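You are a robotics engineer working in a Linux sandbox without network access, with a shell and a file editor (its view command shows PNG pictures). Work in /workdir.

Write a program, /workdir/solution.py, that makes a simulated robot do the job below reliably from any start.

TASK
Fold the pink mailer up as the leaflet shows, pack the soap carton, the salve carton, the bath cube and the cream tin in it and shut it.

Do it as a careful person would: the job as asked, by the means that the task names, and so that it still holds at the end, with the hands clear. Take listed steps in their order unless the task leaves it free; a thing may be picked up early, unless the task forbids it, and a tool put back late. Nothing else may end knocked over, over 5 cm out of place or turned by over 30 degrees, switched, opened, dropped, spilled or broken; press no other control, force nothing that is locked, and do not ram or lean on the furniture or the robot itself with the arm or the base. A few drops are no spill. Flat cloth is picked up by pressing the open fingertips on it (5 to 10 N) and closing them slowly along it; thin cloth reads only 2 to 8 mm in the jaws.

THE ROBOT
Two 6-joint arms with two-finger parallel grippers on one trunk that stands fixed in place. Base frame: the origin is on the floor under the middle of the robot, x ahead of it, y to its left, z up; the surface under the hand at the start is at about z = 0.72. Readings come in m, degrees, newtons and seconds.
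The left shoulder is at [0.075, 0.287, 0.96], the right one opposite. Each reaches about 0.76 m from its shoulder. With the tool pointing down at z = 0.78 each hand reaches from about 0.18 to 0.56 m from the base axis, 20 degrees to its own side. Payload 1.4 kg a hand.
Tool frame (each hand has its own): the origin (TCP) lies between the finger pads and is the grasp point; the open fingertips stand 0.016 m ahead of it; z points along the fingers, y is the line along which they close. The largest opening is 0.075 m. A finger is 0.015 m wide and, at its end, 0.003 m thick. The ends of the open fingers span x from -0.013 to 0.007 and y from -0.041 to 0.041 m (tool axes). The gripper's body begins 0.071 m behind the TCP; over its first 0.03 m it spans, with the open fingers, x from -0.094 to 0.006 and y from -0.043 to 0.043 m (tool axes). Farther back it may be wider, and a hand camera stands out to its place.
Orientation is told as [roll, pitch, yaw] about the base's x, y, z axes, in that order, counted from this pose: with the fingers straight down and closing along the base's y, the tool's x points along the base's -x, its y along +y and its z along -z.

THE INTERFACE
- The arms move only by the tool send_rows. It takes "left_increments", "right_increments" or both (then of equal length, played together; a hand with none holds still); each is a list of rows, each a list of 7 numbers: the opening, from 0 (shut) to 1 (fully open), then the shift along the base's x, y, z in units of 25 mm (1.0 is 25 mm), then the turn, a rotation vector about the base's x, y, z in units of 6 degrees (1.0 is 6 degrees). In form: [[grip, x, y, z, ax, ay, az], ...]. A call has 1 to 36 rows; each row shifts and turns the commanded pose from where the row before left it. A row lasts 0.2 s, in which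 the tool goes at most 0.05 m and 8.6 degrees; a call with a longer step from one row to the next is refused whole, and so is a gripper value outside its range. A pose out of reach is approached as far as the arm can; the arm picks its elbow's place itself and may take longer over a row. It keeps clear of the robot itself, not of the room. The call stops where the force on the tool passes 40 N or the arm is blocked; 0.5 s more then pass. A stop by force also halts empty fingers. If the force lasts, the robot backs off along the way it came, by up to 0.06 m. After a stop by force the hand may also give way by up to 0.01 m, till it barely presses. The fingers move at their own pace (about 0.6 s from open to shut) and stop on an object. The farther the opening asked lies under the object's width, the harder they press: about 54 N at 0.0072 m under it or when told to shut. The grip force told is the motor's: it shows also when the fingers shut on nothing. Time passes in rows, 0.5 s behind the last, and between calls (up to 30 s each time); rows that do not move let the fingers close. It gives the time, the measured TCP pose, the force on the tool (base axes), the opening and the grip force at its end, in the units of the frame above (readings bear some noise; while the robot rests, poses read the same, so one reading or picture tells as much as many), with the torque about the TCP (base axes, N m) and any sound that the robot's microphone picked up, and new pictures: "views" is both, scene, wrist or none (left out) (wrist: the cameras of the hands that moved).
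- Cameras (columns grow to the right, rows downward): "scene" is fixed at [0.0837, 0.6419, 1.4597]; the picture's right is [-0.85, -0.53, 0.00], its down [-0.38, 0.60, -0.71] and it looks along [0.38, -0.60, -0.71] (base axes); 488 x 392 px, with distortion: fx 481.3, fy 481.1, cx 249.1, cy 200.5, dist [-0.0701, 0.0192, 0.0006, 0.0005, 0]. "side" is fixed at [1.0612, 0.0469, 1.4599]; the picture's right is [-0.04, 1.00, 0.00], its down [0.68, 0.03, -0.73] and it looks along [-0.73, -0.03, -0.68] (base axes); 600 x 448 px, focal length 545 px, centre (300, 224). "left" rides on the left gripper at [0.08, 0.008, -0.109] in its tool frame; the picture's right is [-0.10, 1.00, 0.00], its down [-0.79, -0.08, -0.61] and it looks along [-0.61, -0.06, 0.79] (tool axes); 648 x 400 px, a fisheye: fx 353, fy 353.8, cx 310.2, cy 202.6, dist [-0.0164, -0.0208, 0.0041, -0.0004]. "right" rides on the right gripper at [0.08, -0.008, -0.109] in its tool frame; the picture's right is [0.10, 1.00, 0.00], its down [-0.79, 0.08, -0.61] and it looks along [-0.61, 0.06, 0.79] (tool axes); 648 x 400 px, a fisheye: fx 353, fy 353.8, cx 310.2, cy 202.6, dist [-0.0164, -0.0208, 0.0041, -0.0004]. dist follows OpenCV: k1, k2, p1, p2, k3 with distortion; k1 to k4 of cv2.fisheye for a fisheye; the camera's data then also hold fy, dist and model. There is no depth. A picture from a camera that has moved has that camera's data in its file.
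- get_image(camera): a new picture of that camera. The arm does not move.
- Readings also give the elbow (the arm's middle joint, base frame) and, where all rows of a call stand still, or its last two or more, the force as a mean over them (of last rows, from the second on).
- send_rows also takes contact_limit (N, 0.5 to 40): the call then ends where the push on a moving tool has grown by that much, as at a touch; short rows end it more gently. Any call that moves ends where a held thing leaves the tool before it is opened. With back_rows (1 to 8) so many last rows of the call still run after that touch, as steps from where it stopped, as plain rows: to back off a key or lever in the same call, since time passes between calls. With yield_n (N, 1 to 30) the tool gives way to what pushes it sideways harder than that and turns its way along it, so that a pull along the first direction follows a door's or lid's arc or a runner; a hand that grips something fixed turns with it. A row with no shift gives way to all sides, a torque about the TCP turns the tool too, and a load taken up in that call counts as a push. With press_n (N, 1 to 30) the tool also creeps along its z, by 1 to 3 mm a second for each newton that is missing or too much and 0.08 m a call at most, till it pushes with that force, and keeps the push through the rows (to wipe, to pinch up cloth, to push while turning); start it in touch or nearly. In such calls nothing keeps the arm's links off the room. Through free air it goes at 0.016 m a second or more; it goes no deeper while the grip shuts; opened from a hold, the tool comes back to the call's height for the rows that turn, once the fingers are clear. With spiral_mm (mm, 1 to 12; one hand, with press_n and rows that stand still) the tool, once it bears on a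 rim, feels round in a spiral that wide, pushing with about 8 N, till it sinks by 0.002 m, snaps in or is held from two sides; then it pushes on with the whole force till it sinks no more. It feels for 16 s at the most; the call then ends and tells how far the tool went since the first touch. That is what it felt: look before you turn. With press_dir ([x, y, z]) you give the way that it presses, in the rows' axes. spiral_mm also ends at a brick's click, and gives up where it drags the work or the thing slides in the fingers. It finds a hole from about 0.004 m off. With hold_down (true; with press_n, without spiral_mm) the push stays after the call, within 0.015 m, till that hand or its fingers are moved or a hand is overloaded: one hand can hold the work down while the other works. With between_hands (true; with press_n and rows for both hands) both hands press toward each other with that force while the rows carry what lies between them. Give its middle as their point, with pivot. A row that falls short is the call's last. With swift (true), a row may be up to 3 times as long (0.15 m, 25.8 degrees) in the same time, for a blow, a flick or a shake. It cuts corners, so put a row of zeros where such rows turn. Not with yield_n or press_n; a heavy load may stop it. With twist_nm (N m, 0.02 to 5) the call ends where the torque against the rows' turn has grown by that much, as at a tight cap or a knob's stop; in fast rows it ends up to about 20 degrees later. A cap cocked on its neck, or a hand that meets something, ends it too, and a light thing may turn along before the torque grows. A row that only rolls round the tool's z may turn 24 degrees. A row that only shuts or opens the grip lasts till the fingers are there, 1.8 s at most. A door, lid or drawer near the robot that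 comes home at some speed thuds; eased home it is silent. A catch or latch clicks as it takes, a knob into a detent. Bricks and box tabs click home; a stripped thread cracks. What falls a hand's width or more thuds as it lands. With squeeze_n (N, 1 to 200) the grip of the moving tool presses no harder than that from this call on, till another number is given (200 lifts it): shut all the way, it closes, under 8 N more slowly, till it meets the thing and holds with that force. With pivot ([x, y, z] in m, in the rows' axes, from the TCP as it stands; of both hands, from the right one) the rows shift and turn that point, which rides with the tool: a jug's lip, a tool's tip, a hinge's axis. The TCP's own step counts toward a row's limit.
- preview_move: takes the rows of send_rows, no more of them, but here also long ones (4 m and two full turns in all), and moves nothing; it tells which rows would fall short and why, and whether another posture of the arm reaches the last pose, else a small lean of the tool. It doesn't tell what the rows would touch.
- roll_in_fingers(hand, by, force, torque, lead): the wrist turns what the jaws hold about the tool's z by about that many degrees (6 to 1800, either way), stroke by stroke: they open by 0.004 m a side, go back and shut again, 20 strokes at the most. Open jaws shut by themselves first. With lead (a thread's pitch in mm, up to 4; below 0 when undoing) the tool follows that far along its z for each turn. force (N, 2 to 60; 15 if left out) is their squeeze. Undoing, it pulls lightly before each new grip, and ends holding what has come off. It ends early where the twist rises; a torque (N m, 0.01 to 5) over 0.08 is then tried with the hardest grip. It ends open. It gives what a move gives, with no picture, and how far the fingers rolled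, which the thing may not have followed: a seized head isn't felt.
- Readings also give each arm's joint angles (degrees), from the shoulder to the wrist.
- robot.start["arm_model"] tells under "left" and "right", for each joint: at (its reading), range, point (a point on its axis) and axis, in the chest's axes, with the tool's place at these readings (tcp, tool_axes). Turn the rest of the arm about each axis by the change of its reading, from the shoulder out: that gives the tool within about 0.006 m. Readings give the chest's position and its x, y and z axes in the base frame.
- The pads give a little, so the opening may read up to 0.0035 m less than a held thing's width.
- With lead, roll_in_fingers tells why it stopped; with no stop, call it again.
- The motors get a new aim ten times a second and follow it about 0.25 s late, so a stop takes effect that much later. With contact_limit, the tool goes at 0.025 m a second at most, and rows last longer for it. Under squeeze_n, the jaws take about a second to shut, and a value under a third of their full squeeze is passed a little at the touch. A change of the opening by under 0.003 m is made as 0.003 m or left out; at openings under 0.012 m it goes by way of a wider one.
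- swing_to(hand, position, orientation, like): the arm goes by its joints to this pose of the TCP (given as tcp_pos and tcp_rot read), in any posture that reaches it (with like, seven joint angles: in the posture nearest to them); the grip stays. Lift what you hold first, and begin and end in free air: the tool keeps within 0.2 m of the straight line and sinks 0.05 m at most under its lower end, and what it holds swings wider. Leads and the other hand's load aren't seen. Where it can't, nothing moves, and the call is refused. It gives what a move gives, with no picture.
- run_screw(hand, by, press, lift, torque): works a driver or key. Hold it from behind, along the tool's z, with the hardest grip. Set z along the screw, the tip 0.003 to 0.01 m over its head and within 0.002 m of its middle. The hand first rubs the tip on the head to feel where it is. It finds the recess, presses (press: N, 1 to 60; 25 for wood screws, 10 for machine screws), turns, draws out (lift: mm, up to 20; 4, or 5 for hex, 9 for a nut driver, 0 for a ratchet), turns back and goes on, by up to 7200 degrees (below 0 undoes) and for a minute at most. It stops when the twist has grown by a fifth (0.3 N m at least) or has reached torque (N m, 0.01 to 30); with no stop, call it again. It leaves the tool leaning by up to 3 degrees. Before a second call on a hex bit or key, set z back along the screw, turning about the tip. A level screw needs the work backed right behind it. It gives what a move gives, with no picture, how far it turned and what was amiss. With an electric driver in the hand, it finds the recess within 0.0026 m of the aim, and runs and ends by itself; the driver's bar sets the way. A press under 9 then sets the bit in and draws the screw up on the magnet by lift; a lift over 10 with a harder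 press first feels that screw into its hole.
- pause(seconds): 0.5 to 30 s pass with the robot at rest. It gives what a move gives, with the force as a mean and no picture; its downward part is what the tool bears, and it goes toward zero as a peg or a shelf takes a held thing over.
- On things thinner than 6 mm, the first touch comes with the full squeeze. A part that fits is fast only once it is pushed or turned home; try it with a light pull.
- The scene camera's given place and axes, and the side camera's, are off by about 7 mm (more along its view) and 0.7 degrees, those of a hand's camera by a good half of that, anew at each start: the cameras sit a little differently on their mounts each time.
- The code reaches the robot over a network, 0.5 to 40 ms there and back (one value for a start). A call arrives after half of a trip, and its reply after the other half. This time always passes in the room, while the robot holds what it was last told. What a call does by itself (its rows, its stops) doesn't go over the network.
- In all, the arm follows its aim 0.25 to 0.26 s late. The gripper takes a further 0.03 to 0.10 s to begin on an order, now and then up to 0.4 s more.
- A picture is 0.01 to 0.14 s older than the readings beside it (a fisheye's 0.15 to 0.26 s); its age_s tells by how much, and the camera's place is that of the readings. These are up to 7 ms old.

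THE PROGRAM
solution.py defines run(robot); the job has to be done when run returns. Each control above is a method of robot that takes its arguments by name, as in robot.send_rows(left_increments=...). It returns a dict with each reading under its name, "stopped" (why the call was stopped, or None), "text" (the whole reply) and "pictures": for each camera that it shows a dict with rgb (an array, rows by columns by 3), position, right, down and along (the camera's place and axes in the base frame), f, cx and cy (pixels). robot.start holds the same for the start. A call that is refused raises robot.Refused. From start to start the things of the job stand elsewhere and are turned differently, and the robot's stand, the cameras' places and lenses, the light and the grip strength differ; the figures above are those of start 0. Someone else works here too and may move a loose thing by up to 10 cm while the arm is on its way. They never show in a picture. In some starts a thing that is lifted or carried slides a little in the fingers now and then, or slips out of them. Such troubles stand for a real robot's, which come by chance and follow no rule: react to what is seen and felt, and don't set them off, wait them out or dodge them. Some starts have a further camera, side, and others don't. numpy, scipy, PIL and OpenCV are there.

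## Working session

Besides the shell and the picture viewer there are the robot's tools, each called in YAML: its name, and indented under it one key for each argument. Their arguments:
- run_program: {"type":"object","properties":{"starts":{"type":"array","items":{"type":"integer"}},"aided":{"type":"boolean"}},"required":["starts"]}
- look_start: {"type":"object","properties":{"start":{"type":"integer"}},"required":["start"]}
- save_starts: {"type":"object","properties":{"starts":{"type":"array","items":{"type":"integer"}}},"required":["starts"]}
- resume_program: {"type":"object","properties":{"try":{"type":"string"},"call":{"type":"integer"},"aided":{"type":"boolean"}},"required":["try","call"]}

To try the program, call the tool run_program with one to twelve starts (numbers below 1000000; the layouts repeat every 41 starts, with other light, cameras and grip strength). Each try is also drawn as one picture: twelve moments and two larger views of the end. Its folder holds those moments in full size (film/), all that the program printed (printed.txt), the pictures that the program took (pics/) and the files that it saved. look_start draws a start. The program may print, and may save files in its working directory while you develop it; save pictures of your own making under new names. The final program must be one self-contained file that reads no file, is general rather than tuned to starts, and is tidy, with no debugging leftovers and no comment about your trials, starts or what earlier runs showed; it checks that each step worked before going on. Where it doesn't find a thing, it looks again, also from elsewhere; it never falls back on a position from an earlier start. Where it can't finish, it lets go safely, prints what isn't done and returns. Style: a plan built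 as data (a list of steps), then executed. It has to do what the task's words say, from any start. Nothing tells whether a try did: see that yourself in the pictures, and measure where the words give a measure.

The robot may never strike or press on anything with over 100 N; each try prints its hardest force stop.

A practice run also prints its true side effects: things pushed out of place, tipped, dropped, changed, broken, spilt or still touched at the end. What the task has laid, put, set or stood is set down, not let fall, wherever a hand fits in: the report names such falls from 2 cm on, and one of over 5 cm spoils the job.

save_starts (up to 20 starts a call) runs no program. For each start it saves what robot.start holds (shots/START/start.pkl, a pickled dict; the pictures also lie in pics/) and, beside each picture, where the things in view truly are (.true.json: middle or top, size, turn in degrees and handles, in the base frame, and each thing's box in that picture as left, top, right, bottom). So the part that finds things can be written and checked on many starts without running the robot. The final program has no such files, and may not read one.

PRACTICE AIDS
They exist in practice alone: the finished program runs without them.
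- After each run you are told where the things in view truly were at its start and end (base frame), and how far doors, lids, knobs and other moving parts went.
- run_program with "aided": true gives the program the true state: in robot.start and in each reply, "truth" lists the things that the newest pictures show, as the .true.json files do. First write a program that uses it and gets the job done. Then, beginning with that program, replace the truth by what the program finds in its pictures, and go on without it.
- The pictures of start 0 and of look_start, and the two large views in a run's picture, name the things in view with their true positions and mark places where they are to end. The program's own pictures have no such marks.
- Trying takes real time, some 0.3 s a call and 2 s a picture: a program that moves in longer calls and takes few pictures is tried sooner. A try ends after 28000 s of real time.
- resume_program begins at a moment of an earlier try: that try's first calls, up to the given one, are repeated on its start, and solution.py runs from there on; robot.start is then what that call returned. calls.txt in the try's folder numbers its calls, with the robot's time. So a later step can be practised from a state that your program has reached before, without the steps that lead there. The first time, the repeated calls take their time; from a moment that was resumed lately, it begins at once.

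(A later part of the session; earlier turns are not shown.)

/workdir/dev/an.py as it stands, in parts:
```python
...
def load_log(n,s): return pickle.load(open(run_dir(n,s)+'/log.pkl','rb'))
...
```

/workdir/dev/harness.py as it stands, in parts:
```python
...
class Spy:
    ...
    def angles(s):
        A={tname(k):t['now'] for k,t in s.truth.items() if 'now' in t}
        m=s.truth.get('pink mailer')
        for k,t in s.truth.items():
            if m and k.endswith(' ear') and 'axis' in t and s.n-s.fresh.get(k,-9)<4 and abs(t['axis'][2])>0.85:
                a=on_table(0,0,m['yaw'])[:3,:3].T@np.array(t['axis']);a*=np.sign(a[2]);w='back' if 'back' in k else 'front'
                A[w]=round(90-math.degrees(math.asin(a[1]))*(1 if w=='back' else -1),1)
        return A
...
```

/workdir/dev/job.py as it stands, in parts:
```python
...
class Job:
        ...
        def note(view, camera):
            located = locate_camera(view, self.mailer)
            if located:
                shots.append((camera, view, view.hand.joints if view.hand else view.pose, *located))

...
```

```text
truly, at the start (base frame, m): pink mailer middle [0.348, 0.004, 0.721], turned -143.0 degrees; soap carton middle [0.289, 0.207, 0.73], turned -85.0 degrees; pink mailer inside top [0.35, 0.001, 0.723], turned -143.0 degrees; salve carton middle [0.317, -0.398, 0.73], turned -68.0 degrees; bath cube middle [0.414, 0.246, 0.731], turned -87.0 degrees; cream tin middle [0.401, -0.398, 0.729], turned -94.0 degrees; pink mailer front wall middle [0.298, 0.07, 0.721], turned to 0.0 degrees (shut 90.0, open 0.0); pink mailer right front ear middle [0.204, -0.002, 0.721], turned to -0.0 degrees (shut 90.0, open 0.0); pink mailer right outer wall middle [0.246, -0.073, 0.721], turned to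 -0.0 degrees (shut 90.0, open 0.0); pink mailer right back ear middle [0.303, -0.132, 0.721], turned to 0.0 degrees (shut 90.0, open 0.0); pink mailer left front ear middle [0.393, 0.141, 0.721], turned to -0.0 degrees (shut 90.0, open 0.0); pink mailer right wall top middle [0.22, -0.092, 0.721], turned to 0.0 degrees (shut 90.0, open 0.0); pink mailer right lid wing middle [0.361, -0.192, 0.721], turned to 0.0 degrees (shut 90.0, open 0.0); pink mailer right inner wall middle [0.195, -0.111, 0.721], turned to 0.0 degrees (shut 90.0, open 0.0); pink mailer back wall middle [0.398, -0.062, 0.721], turned to -0.0 degrees (shut 90.0, open 0.0); pink mailer left outer wall middle [0.449, 0.082, 0.721], turned to -0.0 degrees (shut 90.0, open 0.0)
truly, at the end (base frame, m): pink mailer right wall top middle [0.398, -0.123, 0.779], turned to 93.2 degrees (shut 90.0, open 0.0); pink mailer left wall top middle [0.407, 0.067, 0.779], turned to 93.3 degrees (shut 90.0, open 0.0); pink mailer right outer wall middle [0.398, -0.127, 0.751], turned to 89.5 degrees (shut 90.0, open 0.0); pink mailer right inner wall middle [0.398, -0.119, 0.751], turned to 86.1 degrees (shut 90.0, open 0.0); pink mailer right lid wing middle [0.399, -0.11, 0.757], turned to 103.3 degrees (shut 90.0, open 0.0); pink mailer left outer wall middle [0.407, 0.07, 0.751], turned to 89.5 degrees (shut 90.0, open 0.0); pink mailer left inner wall middle [0.407, 0.063, 0.751], turned to 86.0 degrees (shut 90.0, open 0.0); pink mailer left lid wing middle [0.407, 0.054, 0.757], turned to 103.3 degrees (shut 90.0, open 0.0); pink mailer lid middle [0.403, -0.028, 0.777], turned to 91.3 degrees (shut 90.0, open 0.0); pink mailer front wall middle [0.348, -0.026, 0.75], turned to 89.2 degrees (shut 90.0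, open 0.0); pink mailer back wall middle [0.456, -0.031, 0.751], turned to 91.2 degrees (shut 90.0, open 0.0); mailer leaflet middle [0.77, -0.08, 0.853], turned -90.0 degrees
truly, parts that move: pink mailer front wall turns from 90 (shut) to 0 (open) degrees: 0 at the start, 0 to 146.5 on the way, 89.2 at the end; pink mailer right front ear turns from 90 (shut) to 0 (open) degrees: -0 at the start, -10 to 160.8 on the way, 89.5 at the end; pink mailer right outer wall turns from 90 (shut) to 0 (open) degrees: -0 at the start, -0.1 to 90.4 on the way, 89.5 at the end; pink mailer right back ear turns from 90 (shut) to 0 (open) degrees: 0 at the start, -28.6 to 155 on the way, 89.5 at the end; pink mailer left front ear turns from 90 (shut) to 0 (open) degrees: -0 at the start, -35.5 to 163.4 on the way, 89.5 at the end; pink mailer right wall top turns from 90 (shut) to 0 (open) degrees: 0 at the start, -1.3 to 99.2 on the way, 93.2 at the end; pink mailer right lid wing turns from 90 (shut) to 0 (open) degrees: 0 at the start, 0 to 172 on the way, 103.3 at the end; pink mailer right inner wall turns from 90 (shut) to 0 (open) degrees: 0 at the start, 0 to 106.4 on the way, 86.1 at the end
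end [13] call 621 t 1285 real 3865 cpu 185 pics 257

start 21: the program ran to its end; ended at 1223 s after 605 calls; force stops 0; side effects: none; picture: runs/132_start21/film.png
truly, at the start (base frame, m): pink mailer middle [0.355, 0.126, 0.721], turned -77.0 degrees; soap carton middle [0.339, 0.471, 0.73], turned -81.0 degrees; pink mailer inside top [0.359, 0.127, 0.723], turned -77.0 degrees; salve carton middle [0.296, -0.173, 0.73], turned -111.0 degrees; bath cube middle [0.405, 0.453, 0.731], turned -88.0 degrees; cream tin middle [0.433, -0.211, 0.729], turned -101.0 degrees; pink mailer right front ear middle [0.303, -0.008, 0.721], turned to -0.0 degrees (shut 90.0, open 0.0); pink mailer right wall top middle [0.392, -0.029, 0.721], turned to 0.0 degrees (shut 90.0, open 0.0); pink mailer right outer wall middle [0.385, 0.002, 0.721], turned to -0.0 degrees (shut 90.0, open 0.0); pink mailer right inner wall middle [0.4, -0.06, 0.721], turned to 0.0 degrees (shut 90.0, open 0.0); pink mailer front wall middle [0.275, 0.107, 0.721], turned to 0.0 degrees (shut 90.0, open 0.0); pink mailer right back ear middle [0.462, 0.03, 0.721], turned to 0.0 degrees (shut 90.0, open 0.0); pink mailer left inner wall middle [0.311, 0.313, 0.721], turned to 0.0 degrees (shut 90.0, open 0.0); pink mailer back wall middle [0.436, 0.145, 0.721], turned to -0.0 degrees (shut 90.0, open 0.0); pink mailer left wall top middle [0.318, 0.282, 0.721], turned to 0.0 degrees (shut 90.0, open 0.0); pink mailer left front ear middle [0.249, 0.223, 0.721], turned to -0.0 degrees (shut 90.0, open 0.0)
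truly, at the end (base frame, m): pink mailer right wall top middle [0.402, -0.095, 0.78], turned to 89.5 degrees (shut 90.0, open 0.0); pink mailer left wall top middle [0.405, 0.095, 0.779], turned to 93.8 degrees (shut 90.0, open 0.0); pink mailer right outer wall middle [0.402, -0.098, 0.751], turned to 89.5 degrees (shut 90.0, open 0.0); pink mailer left outer wall middle [0.405, 0.099, 0.751], turned to 89.5 degrees (shut 90.0, open 0.0); pink mailer right inner wall middle [0.402, -0.091, 0.751], turned to 89.8 degrees (shut 90.0, open 0.0); pink mailer left inner wall middle [0.405, 0.092, 0.751], turned to 85.5 degrees (shut 90.0, open 0.0); pink mailer right lid wing middle [0.403, -0.082, 0.757], turned to 103.2 degrees (shut 90.0, open 0.0); pink mailer left lid wing middle [0.405, 0.082, 0.757], turned to 103.2 degrees (shut 90.0, open 0.0); pink mailer lid middle [0.404, 0.0, 0.777], turned to 91.3 degrees (shut 90.0, open 0.0); pink mailer back wall middle [0.457, -0.001, 0.751], turned to 91.3 degrees (shut 90.0, open 0.0); pink mailer front wall middle [0.349, 0.001, 0.75], turned to 89.1 degrees (shut 90.0, open 0.0); mailer leaflet middle [0.77, 0.12, 0.853], turned -90.0 degrees
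truly, parts that move: pink mailer right front ear turns from 90 (shut) to 0 (open) degrees: -0 at the start, -36.8 to 158.1 on the way, 89.5 at the end; pink mailer right wall top turns from 90 (shut) to 0 (open) degrees: 0 at the start, -0.4 to 98.7 on the way, 89.5 at the end; pink mailer right outer wall turns from 90 (shut) to 0 (open) degrees: -0 at the start, -0.1 to 90.4 on the way, 89.5 at the end; pink mailer right inner wall turns from 90 (shut) to 0 (open) degrees: 0 at the start, 0 to 108.3 on the way, 89.8 at the end; pink mailer front wall turns from 90 (shut) to 0 (open) degrees: 0 at the start, -0.1 to 139.5 on the way, 89.1 at the end; pink mailer right back ear turns from 90 (shut) to 0 (open) degrees: 0 at the start, -1.2 to 154.8 on the way, 89.5 at the end; pink mailer left inner wall turns from 90 (shut) to 0 (open) degrees: 0 at the start, 0 to 111.3 on the way, 85.5 at the end; pink mailer back wall turns from 90 (shut) to 0 (open) degrees: -0 at the start, -0 to 137.8 on the way, 91.3 at the end
end [13] call 605 t 1222 real 3761 cpu 177 pics 249

start 24: the program ran to its end; ended at 1281 s after 675 calls; force stops 0; side effects: none; picture: runs/132_start24/film.png
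truly, at the start (base frame, m): pink mailer middle [0.267, 0.03, 0.721], turned -66.0 degrees; soap carton middle [0.255, 0.352, 0.73], turned -65.0 degrees; pink mailer inside top [0.27, 0.032, 0.723], turned -66.0 degrees; salve carton middle [0.257, -0.205, 0.73], turned -112.0 degrees; bath cube middle [0.343, 0.391, 0.731], turned -112.0 degrees; cream tin middle [0.37, -0.261, 0.729], turned -101.0 degrees; pink mailer left lid wing middle [0.372, 0.196, 0.721], turned to 0.0 degrees (shut 90.0, open 0.0); pink mailer left back ear middle [0.292, 0.172, 0.721], turned to 0.0 degrees (shut 90.0, open 0.0); pink mailer lid middle [0.416, 0.098, 0.721], turned to -0.0 degrees (shut 90.0, open 0.0); pink mailer left outer wall middle [0.214, 0.146, 0.721], turned to -0.0 degrees (shut 90.0, open 0.0); pink mailer back wall middle [0.342, 0.064, 0.721], turned to -0.0 degrees (shut 90.0, open 0.0); pink mailer left wall top middle [0.201, 0.176, 0.721], turned to 0.0 degrees (shut 90.0, open 0.0); pink mailer left inner wall middle [0.188, 0.204, 0.721], turned to 0.0 degrees (shut 90.0, open 0.0); pink mailer right front ear middle [0.241, -0.112, 0.721], turned to -0.0 degrees (shut 90.0, open 0.0); pink mailer right outer wall middle [0.319, -0.086, 0.721], turned to -0.0 degrees (shut 90.0, open 0.0); pink mailer tuck flap middle [0.487, 0.13, 0.721], turned to -0.0 degrees (shut 90.0, open 0.0)
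truly, at the end (base frame, m): pink mailer right wall top middle [0.399, -0.102, 0.779], turned to 92.7 degrees (shut 90.0, open 0.0); pink mailer left wall top middle [0.391, 0.088, 0.779], turned to 93.9 degrees (shut 90.0, open 0.0); pink mailer right outer wall middle [0.399, -0.106, 0.751], turned to 89.5 degrees (shut 90.0, open 0.0); pink mailer left outer wall middle [0.391, 0.091, 0.751], turned to 89.5 degrees (shut 90.0, open 0.0); pink mailer right inner wall middle [0.399, -0.098, 0.751], turned to 86.6 degrees (shut 90.0, open 0.0); pink mailer right lid wing middle [0.399, -0.089, 0.757], turned to 103.2 degrees (shut 90.0, open 0.0); pink mailer left inner wall middle [0.391, 0.084, 0.751], turned to 85.4 degrees (shut 90.0, open 0.0); pink mailer left lid wing middle [0.392, 0.075, 0.757], turned to 103.3 degrees (shut 90.0, open 0.0); pink mailer lid middle [0.395, -0.007, 0.777], turned to 91.3 degrees (shut 90.0, open 0.0); pink mailer front wall middle [0.341, -0.009, 0.75], turned to 89.2 degrees (shut 90.0, open 0.0); mailer leaflet middle [0.72, 0.07, 0.853], turned -90.0 degrees
truly, parts that move: pink mailer left lid wing turns from 90 (shut) to 0 (open) degrees: 0 at the start, 0 to 172 on the way, 103.3 at the end; pink mailer left back ear turns from 90 (shut) to 0 (open) degrees: 0 at the start, -29.1 to 153.3 on the way, 89.5 at the end; pink mailer lid turns from 90 (shut) to 0 (open) degrees: -0 at the start, -0.8 to 91.3 on the way, 91.3 at the end; pink mailer left outer wall turns from 90 (shut) to 0 (open) degrees: -0 at the start, -0.1 to 90.4 on the way, 89.5 at the end; pink mailer back wall turns from 90 (shut) to 0 (open) degrees: -0 at the start, -0 to 137.7 on the way, 91.3 at the end; pink mailer left wall top turns from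 90 (shut) to 0 (open) degrees: 0 at the start, -0.5 to 106.5 on the way, 93.9 at the end; pink mailer left inner wall turns from 90 (shut) to 0 (open) degrees: 0 at the start, 0 to 108.6 on the way, 85.4 at the end; pink mailer right front ear turns from 90 (shut) to 0 (open) degrees: -0 at the start, -34.9 to 164.4 on the way, 89.5 at the end
end [13] call 675 t 1280 real 3881 cpu 194 pics 316

start 22: the program ran to its end; ended at 1285 s after 679 calls; force stops 0; side effects: none; picture: runs/132_start22/film.png
truly, at the start (base frame, m): pink mailer middle [0.421, 0.138, 0.721], turned -89.0 degrees; soap carton middle [0.361, 0.393, 0.73], turned -98.0 degrees; pink mailer inside top [0.425, 0.138, 0.723], turned -89.0 degrees; salve carton middle [0.348, -0.261, 0.73], turned -68.0 degrees; bath cube middle [0.47, 0.399, 0.731], turned -90.0 degrees; cream tin middle [0.478, -0.216, 0.729], turned -108.0 degrees; pink mailer right front ear middle [0.342, 0.018, 0.721], turned to -0.0 degrees (shut 90.0, open 0.0); pink mailer right inner wall middle [0.425, -0.054, 0.721], turned to 0.0 degrees (shut 90.0, open 0.0); pink mailer right wall top middle [0.424, -0.022, 0.721], turned to 0.0 degrees (shut 90.0, open 0.0); pink mailer right outer wall middle [0.424, 0.011, 0.721], turned to -0.0 degrees (shut 90.0, open 0.0); pink mailer right back ear middle [0.505, 0.021, 0.721], turned to 0.0 degrees (shut 90.0, open 0.0); pink mailer front wall middle [0.339, 0.137, 0.721], turned to 0.0 degrees (shut 90.0, open 0.0); pink mailer back wall middle [0.504, 0.14, 0.721], turned to -0.0 degrees (shut 90.0, open 0.0); pink mailer right lid wing middle [0.588, 0.033, 0.721], turned to 0.0 degrees (shut 90.0, open 0.0); pink mailer left inner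 wall middle [0.418, 0.33, 0.721], turned to 0.0 degrees (shut 90.0, open 0.0); pink mailer left front ear middle [0.338, 0.255, 0.721], turned to -0.0 degrees (shut 90.0, open 0.0)
truly, at the end (base frame, m): pink mailer left wall top middle [0.412, 0.073, 0.779], turned to 93.7 degrees (shut 90.0, open 0.0); pink mailer right wall top middle [0.394, -0.117, 0.779], turned to 92.9 degrees (shut 90.0, open 0.0); pink mailer left outer wall middle [0.412, 0.076, 0.751], turned to 89.5 degrees (shut 90.0, open 0.0); pink mailer right outer wall middle [0.394, -0.12, 0.751], turned to 89.5 degrees (shut 90.0, open 0.0); pink mailer left inner wall middle [0.412, 0.069, 0.751], turned to 85.6 degrees (shut 90.0, open 0.0); pink mailer left lid wing middle [0.411, 0.06, 0.757], turned to 103.3 degrees (shut 90.0, open 0.0); pink mailer right inner wall middle [0.395, -0.113, 0.751], turned to 86.4 degrees (shut 90.0, open 0.0); pink mailer right lid wing middle [0.396, -0.104, 0.757], turned to 103.2 degrees (shut 90.0, open 0.0); pink mailer lid middle [0.403, -0.022, 0.777], turned to 91.2 degrees (shut 90.0, open 0.0); pink mailer front wall middle [0.349, -0.017, 0.75], turned to 89.1 degrees (shut 90.0, open 0.0); pink mailer back wall middle [0.456, -0.027, 0.751], turned to 91.3 degrees (shut 90.0, open 0.0)
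truly, parts that move: pink mailer right front ear turns from 90 (shut) to 0 (open) degrees: -0 at the start, -11.3 to 160.8 on the way, 89.5 at the end; pink mailer right inner wall turns from 90 (shut) to 0 (open) degrees: 0 at the start, 0 to 109.2 on the way, 86.4 at the end; pink mailer right wall top turns from 90 (shut) to 0 (open) degrees: 0 at the start, -0.5 to 99.1 on the way, 92.9 at the end; pink mailer right outer wall turns from 90 (shut) to 0 (open) degrees: -0 at the start, -0.1 to 90.4 on the way, 89.5 at the end; pink mailer right back ear turns from 90 (shut) to 0 (open) degrees: 0 at the start, -1.2 to 157 on the way, 89.5 at the end; pink mailer front wall turns from 90 (shut) to 0 (open) degrees: 0 at the start, 0 to 147.5 on the way, 89.1 at the end; pink mailer back wall turns from 90 (shut) to 0 (open) degrees: -0 at the start, -0 to 137.2 on the way, 91.3 at the end; pink mailer right lid wing turns from 90 (shut) to 0 (open) degrees: 0 at the start, 0 to 172 on the way, 103.2 at the end
end [13] call 679 t 1284 real 3839 cpu 196 pics 315

start 25: the program ran to its end; ended at 1294 s after 642 calls; force stops 0; side effects: none; picture: runs/132_start25/film.png
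truly, at the start (base frame, m): pink mailer middle [0.392, -0.062, 0.721], turned -83.0 degrees; soap carton middle [0.328, 0.246, 0.73], turned -96.0 degrees; pink mailer inside top [0.396, -0.061, 0.723], turned -83.0 degrees; salve carton middle [0.304, -0.304, 0.73], turned -108.0 degrees; bath cube middle [0.405, 0.307, 0.731], turned -88.0 degrees; cream tin middle [0.391, -0.337, 0.729], turned -113.0 degrees; pink mailer right front ear middle [0.326, -0.19, 0.721], turned to -0.0 degrees (shut 90.0, open 0.0); pink mailer right outer wall middle [0.408, -0.188, 0.721], turned to -0.0 degrees (shut 90.0, open 0.0); pink mailer right wall top middle [0.412, -0.22, 0.721], turned to 0.0 degrees (shut 90.0, open 0.0); pink mailer right inner wall middle [0.416, -0.252, 0.721], turned to 0.0 degrees (shut 90.0, open 0.0); pink mailer front wall middle [0.31, -0.072, 0.721], turned to 0.0 degrees (shut 90.0, open 0.0); pink mailer right back ear middle [0.488, -0.169, 0.721], turned to 0.0 degrees (shut 90.0, open 0.0); pink mailer left front ear middle [0.296, 0.046, 0.721], turned to -0.0 degrees (shut 90.0, open 0.0); pink mailer back wall middle [0.474, -0.051, 0.721], turned to -0.0 degrees (shut 90.0, open 0.0); pink mailer left outer wall middle [0.376, 0.065, 0.721], turned to -0.0 degrees (shut 90.0, open 0.0); pink mailer left wall top middle [0.372, 0.097, 0.721], turned to 0.0 degrees (shut 90.0, open 0.0)
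truly, at the end (base frame, m): pink mailer left wall top middle [0.425, 0.072, 0.779], turned to 93.0 degrees (shut 90.0, open 0.0); pink mailer right wall top middle [0.411, -0.118, 0.779], turned to 92.0 degrees (shut 90.0, open 0.0); pink mailer left outer wall middle [0.425, 0.076, 0.751], turned to 89.5 degrees (shut 90.0, open 0.0); pink mailer right outer wall middle [0.41, -0.121, 0.751], turned to 89.5 degrees (shut 90.0, open 0.0); pink mailer left inner wall middle [0.424, 0.068, 0.751], turned to 86.2 degrees (shut 90.0, open 0.0); pink mailer right inner wall middle [0.411, -0.114, 0.751], turned to 87.3 degrees (shut 90.0, open 0.0); pink mailer left lid wing middle [0.424, 0.059, 0.757], turned to 103.3 degrees (shut 90.0, open 0.0); pink mailer right lid wing middle [0.412, -0.105, 0.757], turned to 103.2 degrees (shut 90.0, open 0.0); pink mailer lid middle [0.418, -0.023, 0.777], turned to 91.3 degrees (shut 90.0, open 0.0); pink mailer back wall middle [0.471, -0.027, 0.751], turned to 91.3 degrees (shut 90.0, open 0.0); pink mailer front wall middle [0.363, -0.019, 0.75], turned to 89.1 degrees (shut 90.0, open 0.0); mailer leaflet middle [0.77, -0.03, 0.853], turned -90.0 degrees
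truly, parts that move: pink mailer right front ear turns from 90 (shut) to 0 (open) degrees: -0 at the start, -35.4 to 163.7 on the way, 89.5 at the end; pink mailer right outer wall turns from 90 (shut) to 0 (open) degrees: -0 at the start, -0.1 to 90.4 on the way, 89.5 at the end; pink mailer right wall top turns from 90 (shut) to 0 (open) degrees: 0 at the start, -0.7 to 96.4 on the way, 92 at the end; pink mailer right inner wall turns from 90 (shut) to 0 (open) degrees: 0 at the start, 0 to 111.5 on the way, 87.3 at the end; pink mailer front wall turns from 90 (shut) to 0 (open) degrees: 0 at the start, 0 to 146.5 on the way, 89.1 at the end; pink mailer right back ear turns from 90 (shut) to 0 (open) degrees: 0 at the start, -1.2 to 156.1 on the way, 89.5 at the end; pink mailer left front ear turns from 90 (shut) to 0 (open) degrees: -0 at the start, -9.9 to 158.2 on the way, 89.5 at the end; pink mailer back wall turns from 90 (shut) to 0 (open) degrees: -0 at the start, -0 to 137.6 on the way, 91.3 at the end
shut the lid: the wing is not folded
end [13] call 642 t 1294 real 3881 cpu 194 pics 258
```

```bash
cd /workdir/runs; for s in 29 26 21 25; do echo "== $s"; awk '/^\[6\]/,/^\[7\]/' 132_start$s/out.txt | cut -c1-170; done
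```

```text
== 29
[6] call 310 t 606 real 2465: fold the right side wall (right)
  314 look r at [403. -19. -90.] moved [ 0.9 -0.6  0. ] ERR [ 0.2 -1.4 -0.3]
  322 look r at [403. -19. -90.] moved [ 0.2 -0.4  0.1] ERR [-0.1 -1.5 -0.2] Router 41(41)
  338 look l at [404. -18. -90.] moved [ 1.3  1.4 -0. ] ERR [ 0.2  0.9 -0.2] | Rtop 57~55
    342 gather:211 13/13 l [70.6  0.4 48.8] w 27.2 BOX [-1. -1.  0.] Linner 14 RFear 87 Router 79 Rtop 65 LBear 81 Rinner 16 LFear 84 front 82 back 92 RBear 89 Rwing -3
    344 gather:211 4/4 l [69.8  0.3 51.1] w 33.1 front 79 back 89
    346 roll_in:271 7/7 r [86.9 25.8 45.2] w 35.8 RFear 91 Router 88 Rtop 76 Rinner 45
    348 roll_in:275 6/6 r [84.4 26.4 39.7] w 31.7 Rinner 63 front 80
    350 gather:211 4/4 l [71.2  0.7 47.3] w 21.8 RFear 89 Rtop 85 Rinner 53 front 83 back 91
    354 press_tabs:297 5/5 r [93.5 24.  14.1] w 17.5 N 2 BOX [-3. -2. -1.] Router 90 Rtop 69 LBear 88 Rinner 107 front 84
    356 press_tabs:298 6/6 r [95.3 24.  14.1] w 13.7 N 6 Rinner 110
    358 press_tabs:299 9/9 r [96.3 20.6  9.4] w 14.0 N 8 Rtop 71
    360 gather:211 3/3 l [69.4  1.  46.1] w 17.6
    362 press_tabs:302 4/4 r [95.  21.3 10.2] w 17.5 Rinner 108
    364 press_tabs:305 12/12 r [95.  26.4 15.6] w 8.5 N 50 Rtop 63 LBear 90 Rinner 116
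    366 press_tabs:297 4/4 r [93.9 24.2 14. ] w 17.5 Rtop 70 Rinner 108
    368 press_tabs:298 6/6 r [94.9 23.9 14.1] w 13.3 N 12 Rinner 111
    370 press_tabs:299 9/9 r [95.4 20.7  8.9] w 13.3 N 13
    372 gather:211 3/3 l [68.9  1.2 46.1] w 17.6
    374 press_tabs:302 4/4 r [94.9 21.7  9.4] w 17.6 Rinner 108
    376 press_tabs:305 12/12 r [95.  26.3 15.9] w 8.5 N 47 Rtop 64 Rinner 116
    378 press_tabs:297 4/4 r [94.  23.3 13.5] w 16.9 Rtop 70 Rinner 108
    380 press_tabs:298 6/6 r [95.2 23.3 13.8] w 13.3 N 13 Rinner 111
    382 press_tabs:299 9/9 r [96.1 19.7  7.9] w 13.1 N 12
    384 gather:211 3/3 l [68.1  1.1 46. ] w 17.6 Rtop 71
    386 press_tabs:302 4/4 r [95.9 21.1  8.8] w 17.6 Rinner 108
    388 press_tabs:305 12/12 r [94.7 25.9 15.6] w 8.5 N 49 Rtop 62 LBear 92 Rinner 117
fold the right side wall: the tabs do not click
  403 look lr at [403. -17. -91.] moved [-0.9  1.9 -0.6] ERR [-0.3  0.1  0.2] Router 50(50) | Rinner 61~35 front 74~76
  407 look lr at [403. -17. -91.] moved [-0.   0.2  0.1] ERR [-0.4  0.3  0.2] Router 50(50) Rinner 48(61)
  412 look l at [403. -17. -91.] moved [ 0.6 -0.1  0. ] ERR [0.2 0.1 0.3]
    416 gather:211 12/12 l [71.2 -3.1 49. ] w 28.6 BOX [-4.  4.  3.] Router 77 Rtop 55 LBear 88 Rinner 65 LFear 88 front 87 back 85
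    418 gather:211 4/4 l [70.5 -3.  50.9] w 33.1 Rtop 54 front 84 back 83 RBear 87
    420 roll_in:271 5/5 r [86.3 29.3 49.9] w 35.8 Router 82 Rtop 52 RBear 94
    422 roll_in:275 6/6 r [82.  24.4 36.6] w 32.0 Router 87 Rtop 60 Rinner 82 RBear 89
    424 gather:211 4/4 l [70.6 -2.9 46.9] w 21.2 front 89 back 88
   !! 428 fold_side:346/press_tabs:297 heard: click, click
    428 press_tabs:297 5/5 r [93.1 20.5 12. ] w 17.5 Router 90 Rtop 81 LBear 92 Rinner 99 LFear 92
    430 press_tabs:298 6/6 r [93.1 20.8 11.8] w 13.5 N 9 Rtop 82
    432 press_tabs:299 9/9 r [93.4 18.7  8. ] w 13.3 N 8 Rtop 93 Rinner 87
    434 press_tabs:302 4/4 r [92.5 18.8  7.7] w 17.6 Rtop 95 Rinner 85
    436 press_tabs:308 9/9 r [92.9 23.6 15.7] w 26.3
    438 press_tabs:309 7/7 r [89.8  1.  82.7] w 26.3 Rwing -1
  447 look lr at [406. -12. -89.] moved [2.7 4.8 1.9] ERR [-0.4  1.   0.1] Router 88(90) | RFear 90~90 Rtop 95~90 Rinner 85~90 front 89~90 back 88~88 RBear 90~89
[7] call 447 t 860 real 3006: fold the left side wall (left)
== 26
[6] call 286 t 580 real 2300: fold the right side wall (right)
  289 look r at [405.  -9. -92.] moved [ 1.1 -2.7  0.3] ERR [ 0.1 -2.   0.6]
  296 look r at [406.  -9. -92.] moved [ 1.5 -2.2  0.1] ERR [ 1.  -2.9  0.5] Router 41(41) | RFear 89~89
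  311 look l at [407.  -7. -92.] moved [ 1.3  2.3 -0.2] ERR [ 2.3 -0.6  0.3] | Rtop 54~55 RFear 82~89
    315 gather:211 12/12 l [72.4  0.7 47.1] w 27.4 BOX [-2. -2. -0.] LFear 83 Rinner 16 Rtop 60 Router 80 RBear 89 Linner 14 RFear 88 Rwing -3 back 92 LBear 75
    317 gather:211 4/4 l [71.9  0.7 49.5] w 33.7 front 82 back 88
    319 roll_in:271 7/7 r [85.7 25.3 44.7] w 35.2 Rinner 31 Rtop 84 Router 88 RFear 92
    321 roll_in:275 7/7 r [83.4 25.7 37.2] w 32.6 N 2 Rinner 53
    323 gather:211 4/4 l [71.8  1.3 46. ] w 22.2 front 85 Rinner 48 Rtop 92 RFear 89 back 91 LBear 77
    327 press_tabs:297 6/6 r [90.3 24.4 13. ] w 17.4 BOX [-6. -1. -0.] front 86 Rinner 107 Rtop 70 Router 90 LBear 85
    329 press_tabs:298 6/6 r [91.3 24.8 10.7] w 13.3 N 7 Rinner 112 Rtop 68
    331 press_tabs:299 9/9 r [92.1 21.6  6.7] w 13.7 N 10 Rtop 70
    333 gather:211 3/3 l [71.2  2.7 44.6] w 17.8
    335 press_tabs:302 4/4 r [91.  21.5  6.8] w 17.8 N 22 Rinner 106
   !! 337 fold_side:346/press_tabs:305 stopped: stopped in row 6 (right hand): the held thing left the tool; the commanded pose is now the
    337 press_tabs:305 12/12 r [86.6 27.2 19.1] w 16.6 BOX [-8.  1. -0.] LBear 78
    339 press_tabs:305 2/2 l [70.6  2.1 43.8] w 17.0 front 87
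    341 press_tabs:305 7/7 r [89.3 27.5 16.9] w 8.1 N 57 Rinner 117 Rtop 63 LBear 76
    343 press_tabs:297 4/4 r [89.1 23.  12.8] w 16.6 LFear 80 Rinner 108 Rtop 70
    345 press_tabs:298 6/6 r [89.9 23.1 12.3] w 12.9 N 12 Rinner 112 Rtop 68
    347 press_tabs:299 9/9 r [91.1 20.7  6.8] w 12.9 N 12 Rinner 104 Rtop 76
    349 gather:211 3/3 l [70.3  2.2 43.6] w 17.8
   !! 351 fold_side:346/press_tabs:302 heard: click, click
    351 press_tabs:302 4/4 r [91.1 20.5  5.7] w 17.0 Rinner 97 Rtop 83
    353 press_tabs:308 9/9 r [89.2 24.3 14. ] w 25.9 Rtop 84
    355 press_tabs:309 7/7 r [88.   1.1 81.7] w 25.9
  364 look lr at [408.  -1. -92.] moved [1.5 7.4 0.6] ERR [2.1 0.7 0. ] Router 88(90) | front 88~89 Rinner 96~90 Rtop 84~90 RBear 90~90 RFear 90~89 back 91~90
[7] call 364 t 716 real 2633: fold the left side wall (left)
== 21
[6] call 283 t 605 real 2427: fold the right side wall (right)
  286 look r at [399.  18. -90.] moved [-0.8 -1.  -0.1] ERR [-1.7 -3.3 -0.8]
  293 look r at [400.  20. -89.] moved [1.  1.5 0.2] ERR [-0.4 -1.3 -0.6] Router 41(41) | RFear 88~87
  308 look l at [401.  20. -90.] moved [ 1.3  0.5 -0.2] ERR [ 0.9 -0.8  0.2] | RFear 82~87 Rtop 51~55
    312 gather:211 12/12 l [73.5 -0.8 47.5] w 26.4 BOX [-1. -0. -0.] RFear 88 Rtop 68 Router 80 Rinner 18 front 86 RBear 89 Linner 14 back 91 LFear 84 LBear 76
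    314 gather:211 4/4 l [72.8 -0.3 50.4] w 33.9 front 82 back 86
    316 roll_in:271 7/7 r [85.9 24.3 45.8] w 35.2 RFear 90 Rtop 83 Router 90 Rinner 32
    318 roll_in:275 6/6 r [84.7 25.8 39.7] w 30.8 Rtop 88 Rinner 48
    320 gather:211 4/4 l [74.1 -0.9 45.7] w 21.3 Rtop 94 Rinner 41 front 88 back 91
   !! 324 fold_side:346/press_tabs:297 heard: click, click
    324 press_tabs:297 5/5 r [97.4 21.3 11.8] w 17.6 Rtop 80 Rinner 99 LFear 86 LBear 80
    326 press_tabs:298 6/6 r [97.  21.1 11.4] w 13.4 N 9 Rtop 81
    328 press_tabs:299 9/9 r [96.8 15.2  2.9] w 13.6 N 10
    330 press_tabs:302 4/4 r [97.5 15.4  2.4] w 16.5 Rtop 90 Rinner 90
    332 press_tabs:308 9/9 r [95.3 26.6 18.8] w 26.6 Rtop 91
    334 press_tabs:309 7/7 r [94.7  1.7 81.4] w 26.6
  342 look lr at [400.  20. -90.] moved [-0.3  0.3  0.1] ERR [ 0.   0.2 -0.6] Router 86(90) | RFear 90~87 Rtop 90~90 Rinner 89~90 front 88~88 RBear 90~90 back 91~90
[7] call 342 t 744 real 2750: fold the left side wall (left)
== 25
[6] call 295 t 650 real 2458: fold the right side wall (right)
  298 look r at [409. -29. -93.] moved [1.  0.  0.1] ERR [ 0.2 -0.   0.1]
  305 look r at [409. -30. -93.] moved [-0.3 -0.7  0. ] ERR [-0.5 -0.8  0.1] Router 42(42)
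  320 look l at [409. -29. -93.] moved [0.7 1.2 0. ] ERR [0.1 0.4 0.1] | Rtop 52~55
    324 gather:211 14/14 l [74.4 -2.8 45.1] w 26.8 BOX [-0.  0. -0.] RFear 89 Router 82 Rtop 66 Rinner 17 front 92 RBear 89 LFear 81 back 89 Linner 14 LBear 76
    326 gather:211 4/4 l [74.4 -2.3 48.2] w 33.6 front 89 back 85
    328 roll_in:271 7/7 r [85.4 25.3 44.6] w 35.2 Router 90 Rtop 93 Rinner 24
    330 roll_in:275 6/6 r [83.9 25.  35.6] w 31.8 N 3 Router 89 Rtop 95 Rinner 46
    332 gather:211 4/4 l [75.1 -3.3 43.7] w 21.7 front 91
    336 press_tabs:297 6/6 r [93.8 23.7 13.5] w 16.5 BOX [-3. -1.  1.] Rtop 69 Rinner 109 LFear 88 back 86
    338 press_tabs:298 6/6 r [94.2 23.6 13.1] w 14.3 N 7 Router 90 Rtop 72
   !! 340 fold_side:346/press_tabs:299 heard: click, click
    340 press_tabs:299 9/9 r [94.3 20.6  7.6] w 14.4 N 7 Rtop 84 Rinner 96
    342 press_tabs:302 4/4 r [95.  21.5  6.8] w 17.8 Rtop 94 Rinner 86 back 87
    344 press_tabs:308 9/9 r [91.8 25.5 15.3] w 25.6
    346 press_tabs:309 7/7 r [90.2  1.9 80.7] w 25.6 Rtop 93
  353 look lr at [409. -28. -93.] moved [0.1 1.7 0.6] ERR [ 0.9 -0.5 -0.3] Router 87(90) | Rtop 93~90 Rinner 86~90 front 91~92 RBear 90~90 back 88~88
[7] call 353 t 787 real 2784: fold the left side wall (left)
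```

```bash
cd /workdir/runs; for s in 29 20 31 17 16 26 28 21 24 22 25; do echo "== $s $(grep '^bearings' 132_start$s/out.txt | sed 's/.*table//')"; awk '/^\[1\]/,/^\[2\]/' 132_start$s/out.txt | grep -E 'look lr' | tail -1 | cut -c1-170;  done; ls 132_start19 2>/dev/null
```

```text
== 29  250.0 680.0 -535.0 570.0 ['scene', 'side']
  219 look lr at [ 398. -109.  -70.] moved [ 5.7  2.7 -2.2] ERR [-0.7  0.3 -0.4] front 88(86) RFear -4(-6) Rwing 0(0)
== 20  295.0 725.0 -525.0 590.0 ['scene', 'side']
  241 look lr at [ 391.   94. -112.] moved [10.7 -2.9  3.3] ERR [ 0.6 -2.3 -0.4] front 88(87) LFear -5(-4) Lwing -30(0) | RFear -11~0 back 73~76
== 31  195.0 625.0 -600.0 510.0 ['scene']
  190 look lr at [ 392. -124.  -69.] moved [10.9 -0.5 -3. ] ERR [ 2.4  0.6 -0.1] front 89(87) RFear -5(-5) Rwing -0(0) | LFear -12~0
== 17  300.0 725.0 -590.0 520.0 ['scene', 'side']
  226 look lr at [ 354.   46. -120.] moved [ 4.6 -5.2  2.8] ERR [ 0.2  1.  -0. ] front 88(87) LFear -5(-5) Lwing -0(0) | back 72~74
== 16  295.0 725.0 -540.0 570.0 ['scene']
  205 look lr at [ 386. -115.  -67.] moved [ 3.5  0.3 -1.4] ERR [ 0.1 -0.6  0.1] front 88(86) RFear -7(-6) Rwing -0(0)
== 26  250.0 685.0 -485.0 640.0 ['scene']
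  207 look lr at [ 374.   69. -114.] moved [ 5.  -0.9  2.9] ERR [-0.1  0.4  0.9] front 91(86) LFear -3(-5) Lwing -0(0) | RFear -8~0
== 28  250.0 685.0 -625.0 480.0 ['scene']
  216 look lr at [ 396.  130. -110.] moved [ 5.7 -1.7  2.5] ERR [ 0.1 -0.5 -0.4] front 88(86) LFear -4(-6) Lwing 0(0)
== 21  240.0 670.0 -420.0 645.0 ['scene']
  204 look lr at [374.  -9. -53.] moved [ 4.7  3.5 -2.1] ERR [ 0.3 -0.7 -0.2] front 84(82) RFear -6(-6) Rwing -0(0)
== 24  200.0 625.0 -495.0 605.0 ['scene', 'side']
  225 look lr at [349. -22. -59.] moved [ 6.3  4.9 -3.5] ERR [ 1.4 -1.3 -0.5] front 87(87) RFear -5(-4) Rwing -0(0) | back 73~74
== 22  300.0 730.0 -480.0 625.0 ['scene', 'side']
  211 look lr at [ 368.   59. -122.] moved [ 3.8 -2.3  2.2] ERR [-1.2 -0.8 -0. ] front 89(87) LFear -5(-6) Lwing -1(0) | RFear -11~0
== 25  240.0 670.0 -600.0 520.0 ['scene']
  205 look lr at [385. -99. -66.] moved [ 5.5  0.7 -2.2] ERR [ 0.8 -0.4 -0.8] front 88(86) RFear -7(-6) Rwing -0(0) | back 73~74
looks
out.txt
pics
printed.txt
solution.py
```

```bash
cd /workdir/dev; cat ../runs/132_start19/out.txt | tail -5 | cut -c1-200; cat > /tmp/t.py <<'EOF'
from an import *
for s in (29,20,31,17,16,26,28,21,24,22,25):
    L=load_log(132,s);o=[];last=None;sp=Spy.__new__(Spy);sp.truth={};sp.fresh={};sp.n=0
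    for e in L:
        sp.n=e['n'];sp.note(e)
        if 'gather' in e['where']: break
        if e['call']=='get_image' and e.get('truth'):
            A=sp.angles();v=A.get('front')
            if v is not None and v>60 and (last is None or abs(v-last)>=1.2): o.append(f"{e['t']:.0f}s:{v:.0f}/{A.get('back',0):.0f}");last=v
    print(s,*o)
EOF
python3 - < /tmp/t.py; cd ../runs; for s in 29 20 31 17 16 26 28 21 24 22 25; do echo "== $s"; awk '/^\[6\]/,/^\[8\]/' 132_start$s/out.txt | grep -E 'click|gather' | sed -E 's/.*(press_tabs:[0-9]+) heard.*/C\1/; s/.*gather.* w ([0-9.]+).*(front [0-9]+).*/g\1 \2/; s/.*gather.* w ([0-9.]+).*/g\1/' | tr '\n' ';'; echo; done
```

```text
== 29
g27.2 front 82;g33.1 front 79;g21.8 front 83;g17.6;g17.6;g17.6;fold the right side wall: the tabs do not click;g28.6 front 87;g33.1 front 84;g21.2 front 89;Cpress_tabs:297;Cpress_tabs:297;
== 20
g26.9;g33.6 front 84;g22.1 front 88;Cpress_tabs:297;Cpress_tabs:297;
== 31
g26.2;g33.8 front 83;g21.4 front 88;Cpress_tabs:297;Cpress_tabs:297;
== 17
g26.5 front 90;g33.6 front 85;g21.0 front 89;Cpress_tabs:297;Cpress_tabs:297;
== 16
g25.4;g33.2 front 82;g21.1 front 87;Cpress_tabs:299;Cpress_tabs:297;
== 26
g27.4;g33.7 front 82;g22.2 front 85;g17.8;g17.8;Cpress_tabs:302;Cpress_tabs:297;
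== 28
g26.3 front 89;g33.8 front 85;g21.6 front 89;Cpress_tabs:297;Cpress_tabs:297;
== 21
g26.4 front 86;g33.9 front 82;g21.3 front 88;Cpress_tabs:297;Cpress_tabs:297;
== 24
g25.7 front 88;g33.6 front 84;g21.1 front 88;g18.2;Cpress_tabs:302;Cpress_tabs:297;
== 22
g25.8 front 92;g33.0 front 88;g21.3 front 91;Cpress_tabs:297;Cpress_tabs:297;
== 25
g26.8 front 92;g33.6 front 89;g21.7 front 91;Cpress_tabs:299;Cpress_tabs:297;Traceback (most recent call last):
  File "<stdin>", line 9, in <module>
KeyError: 't'
```

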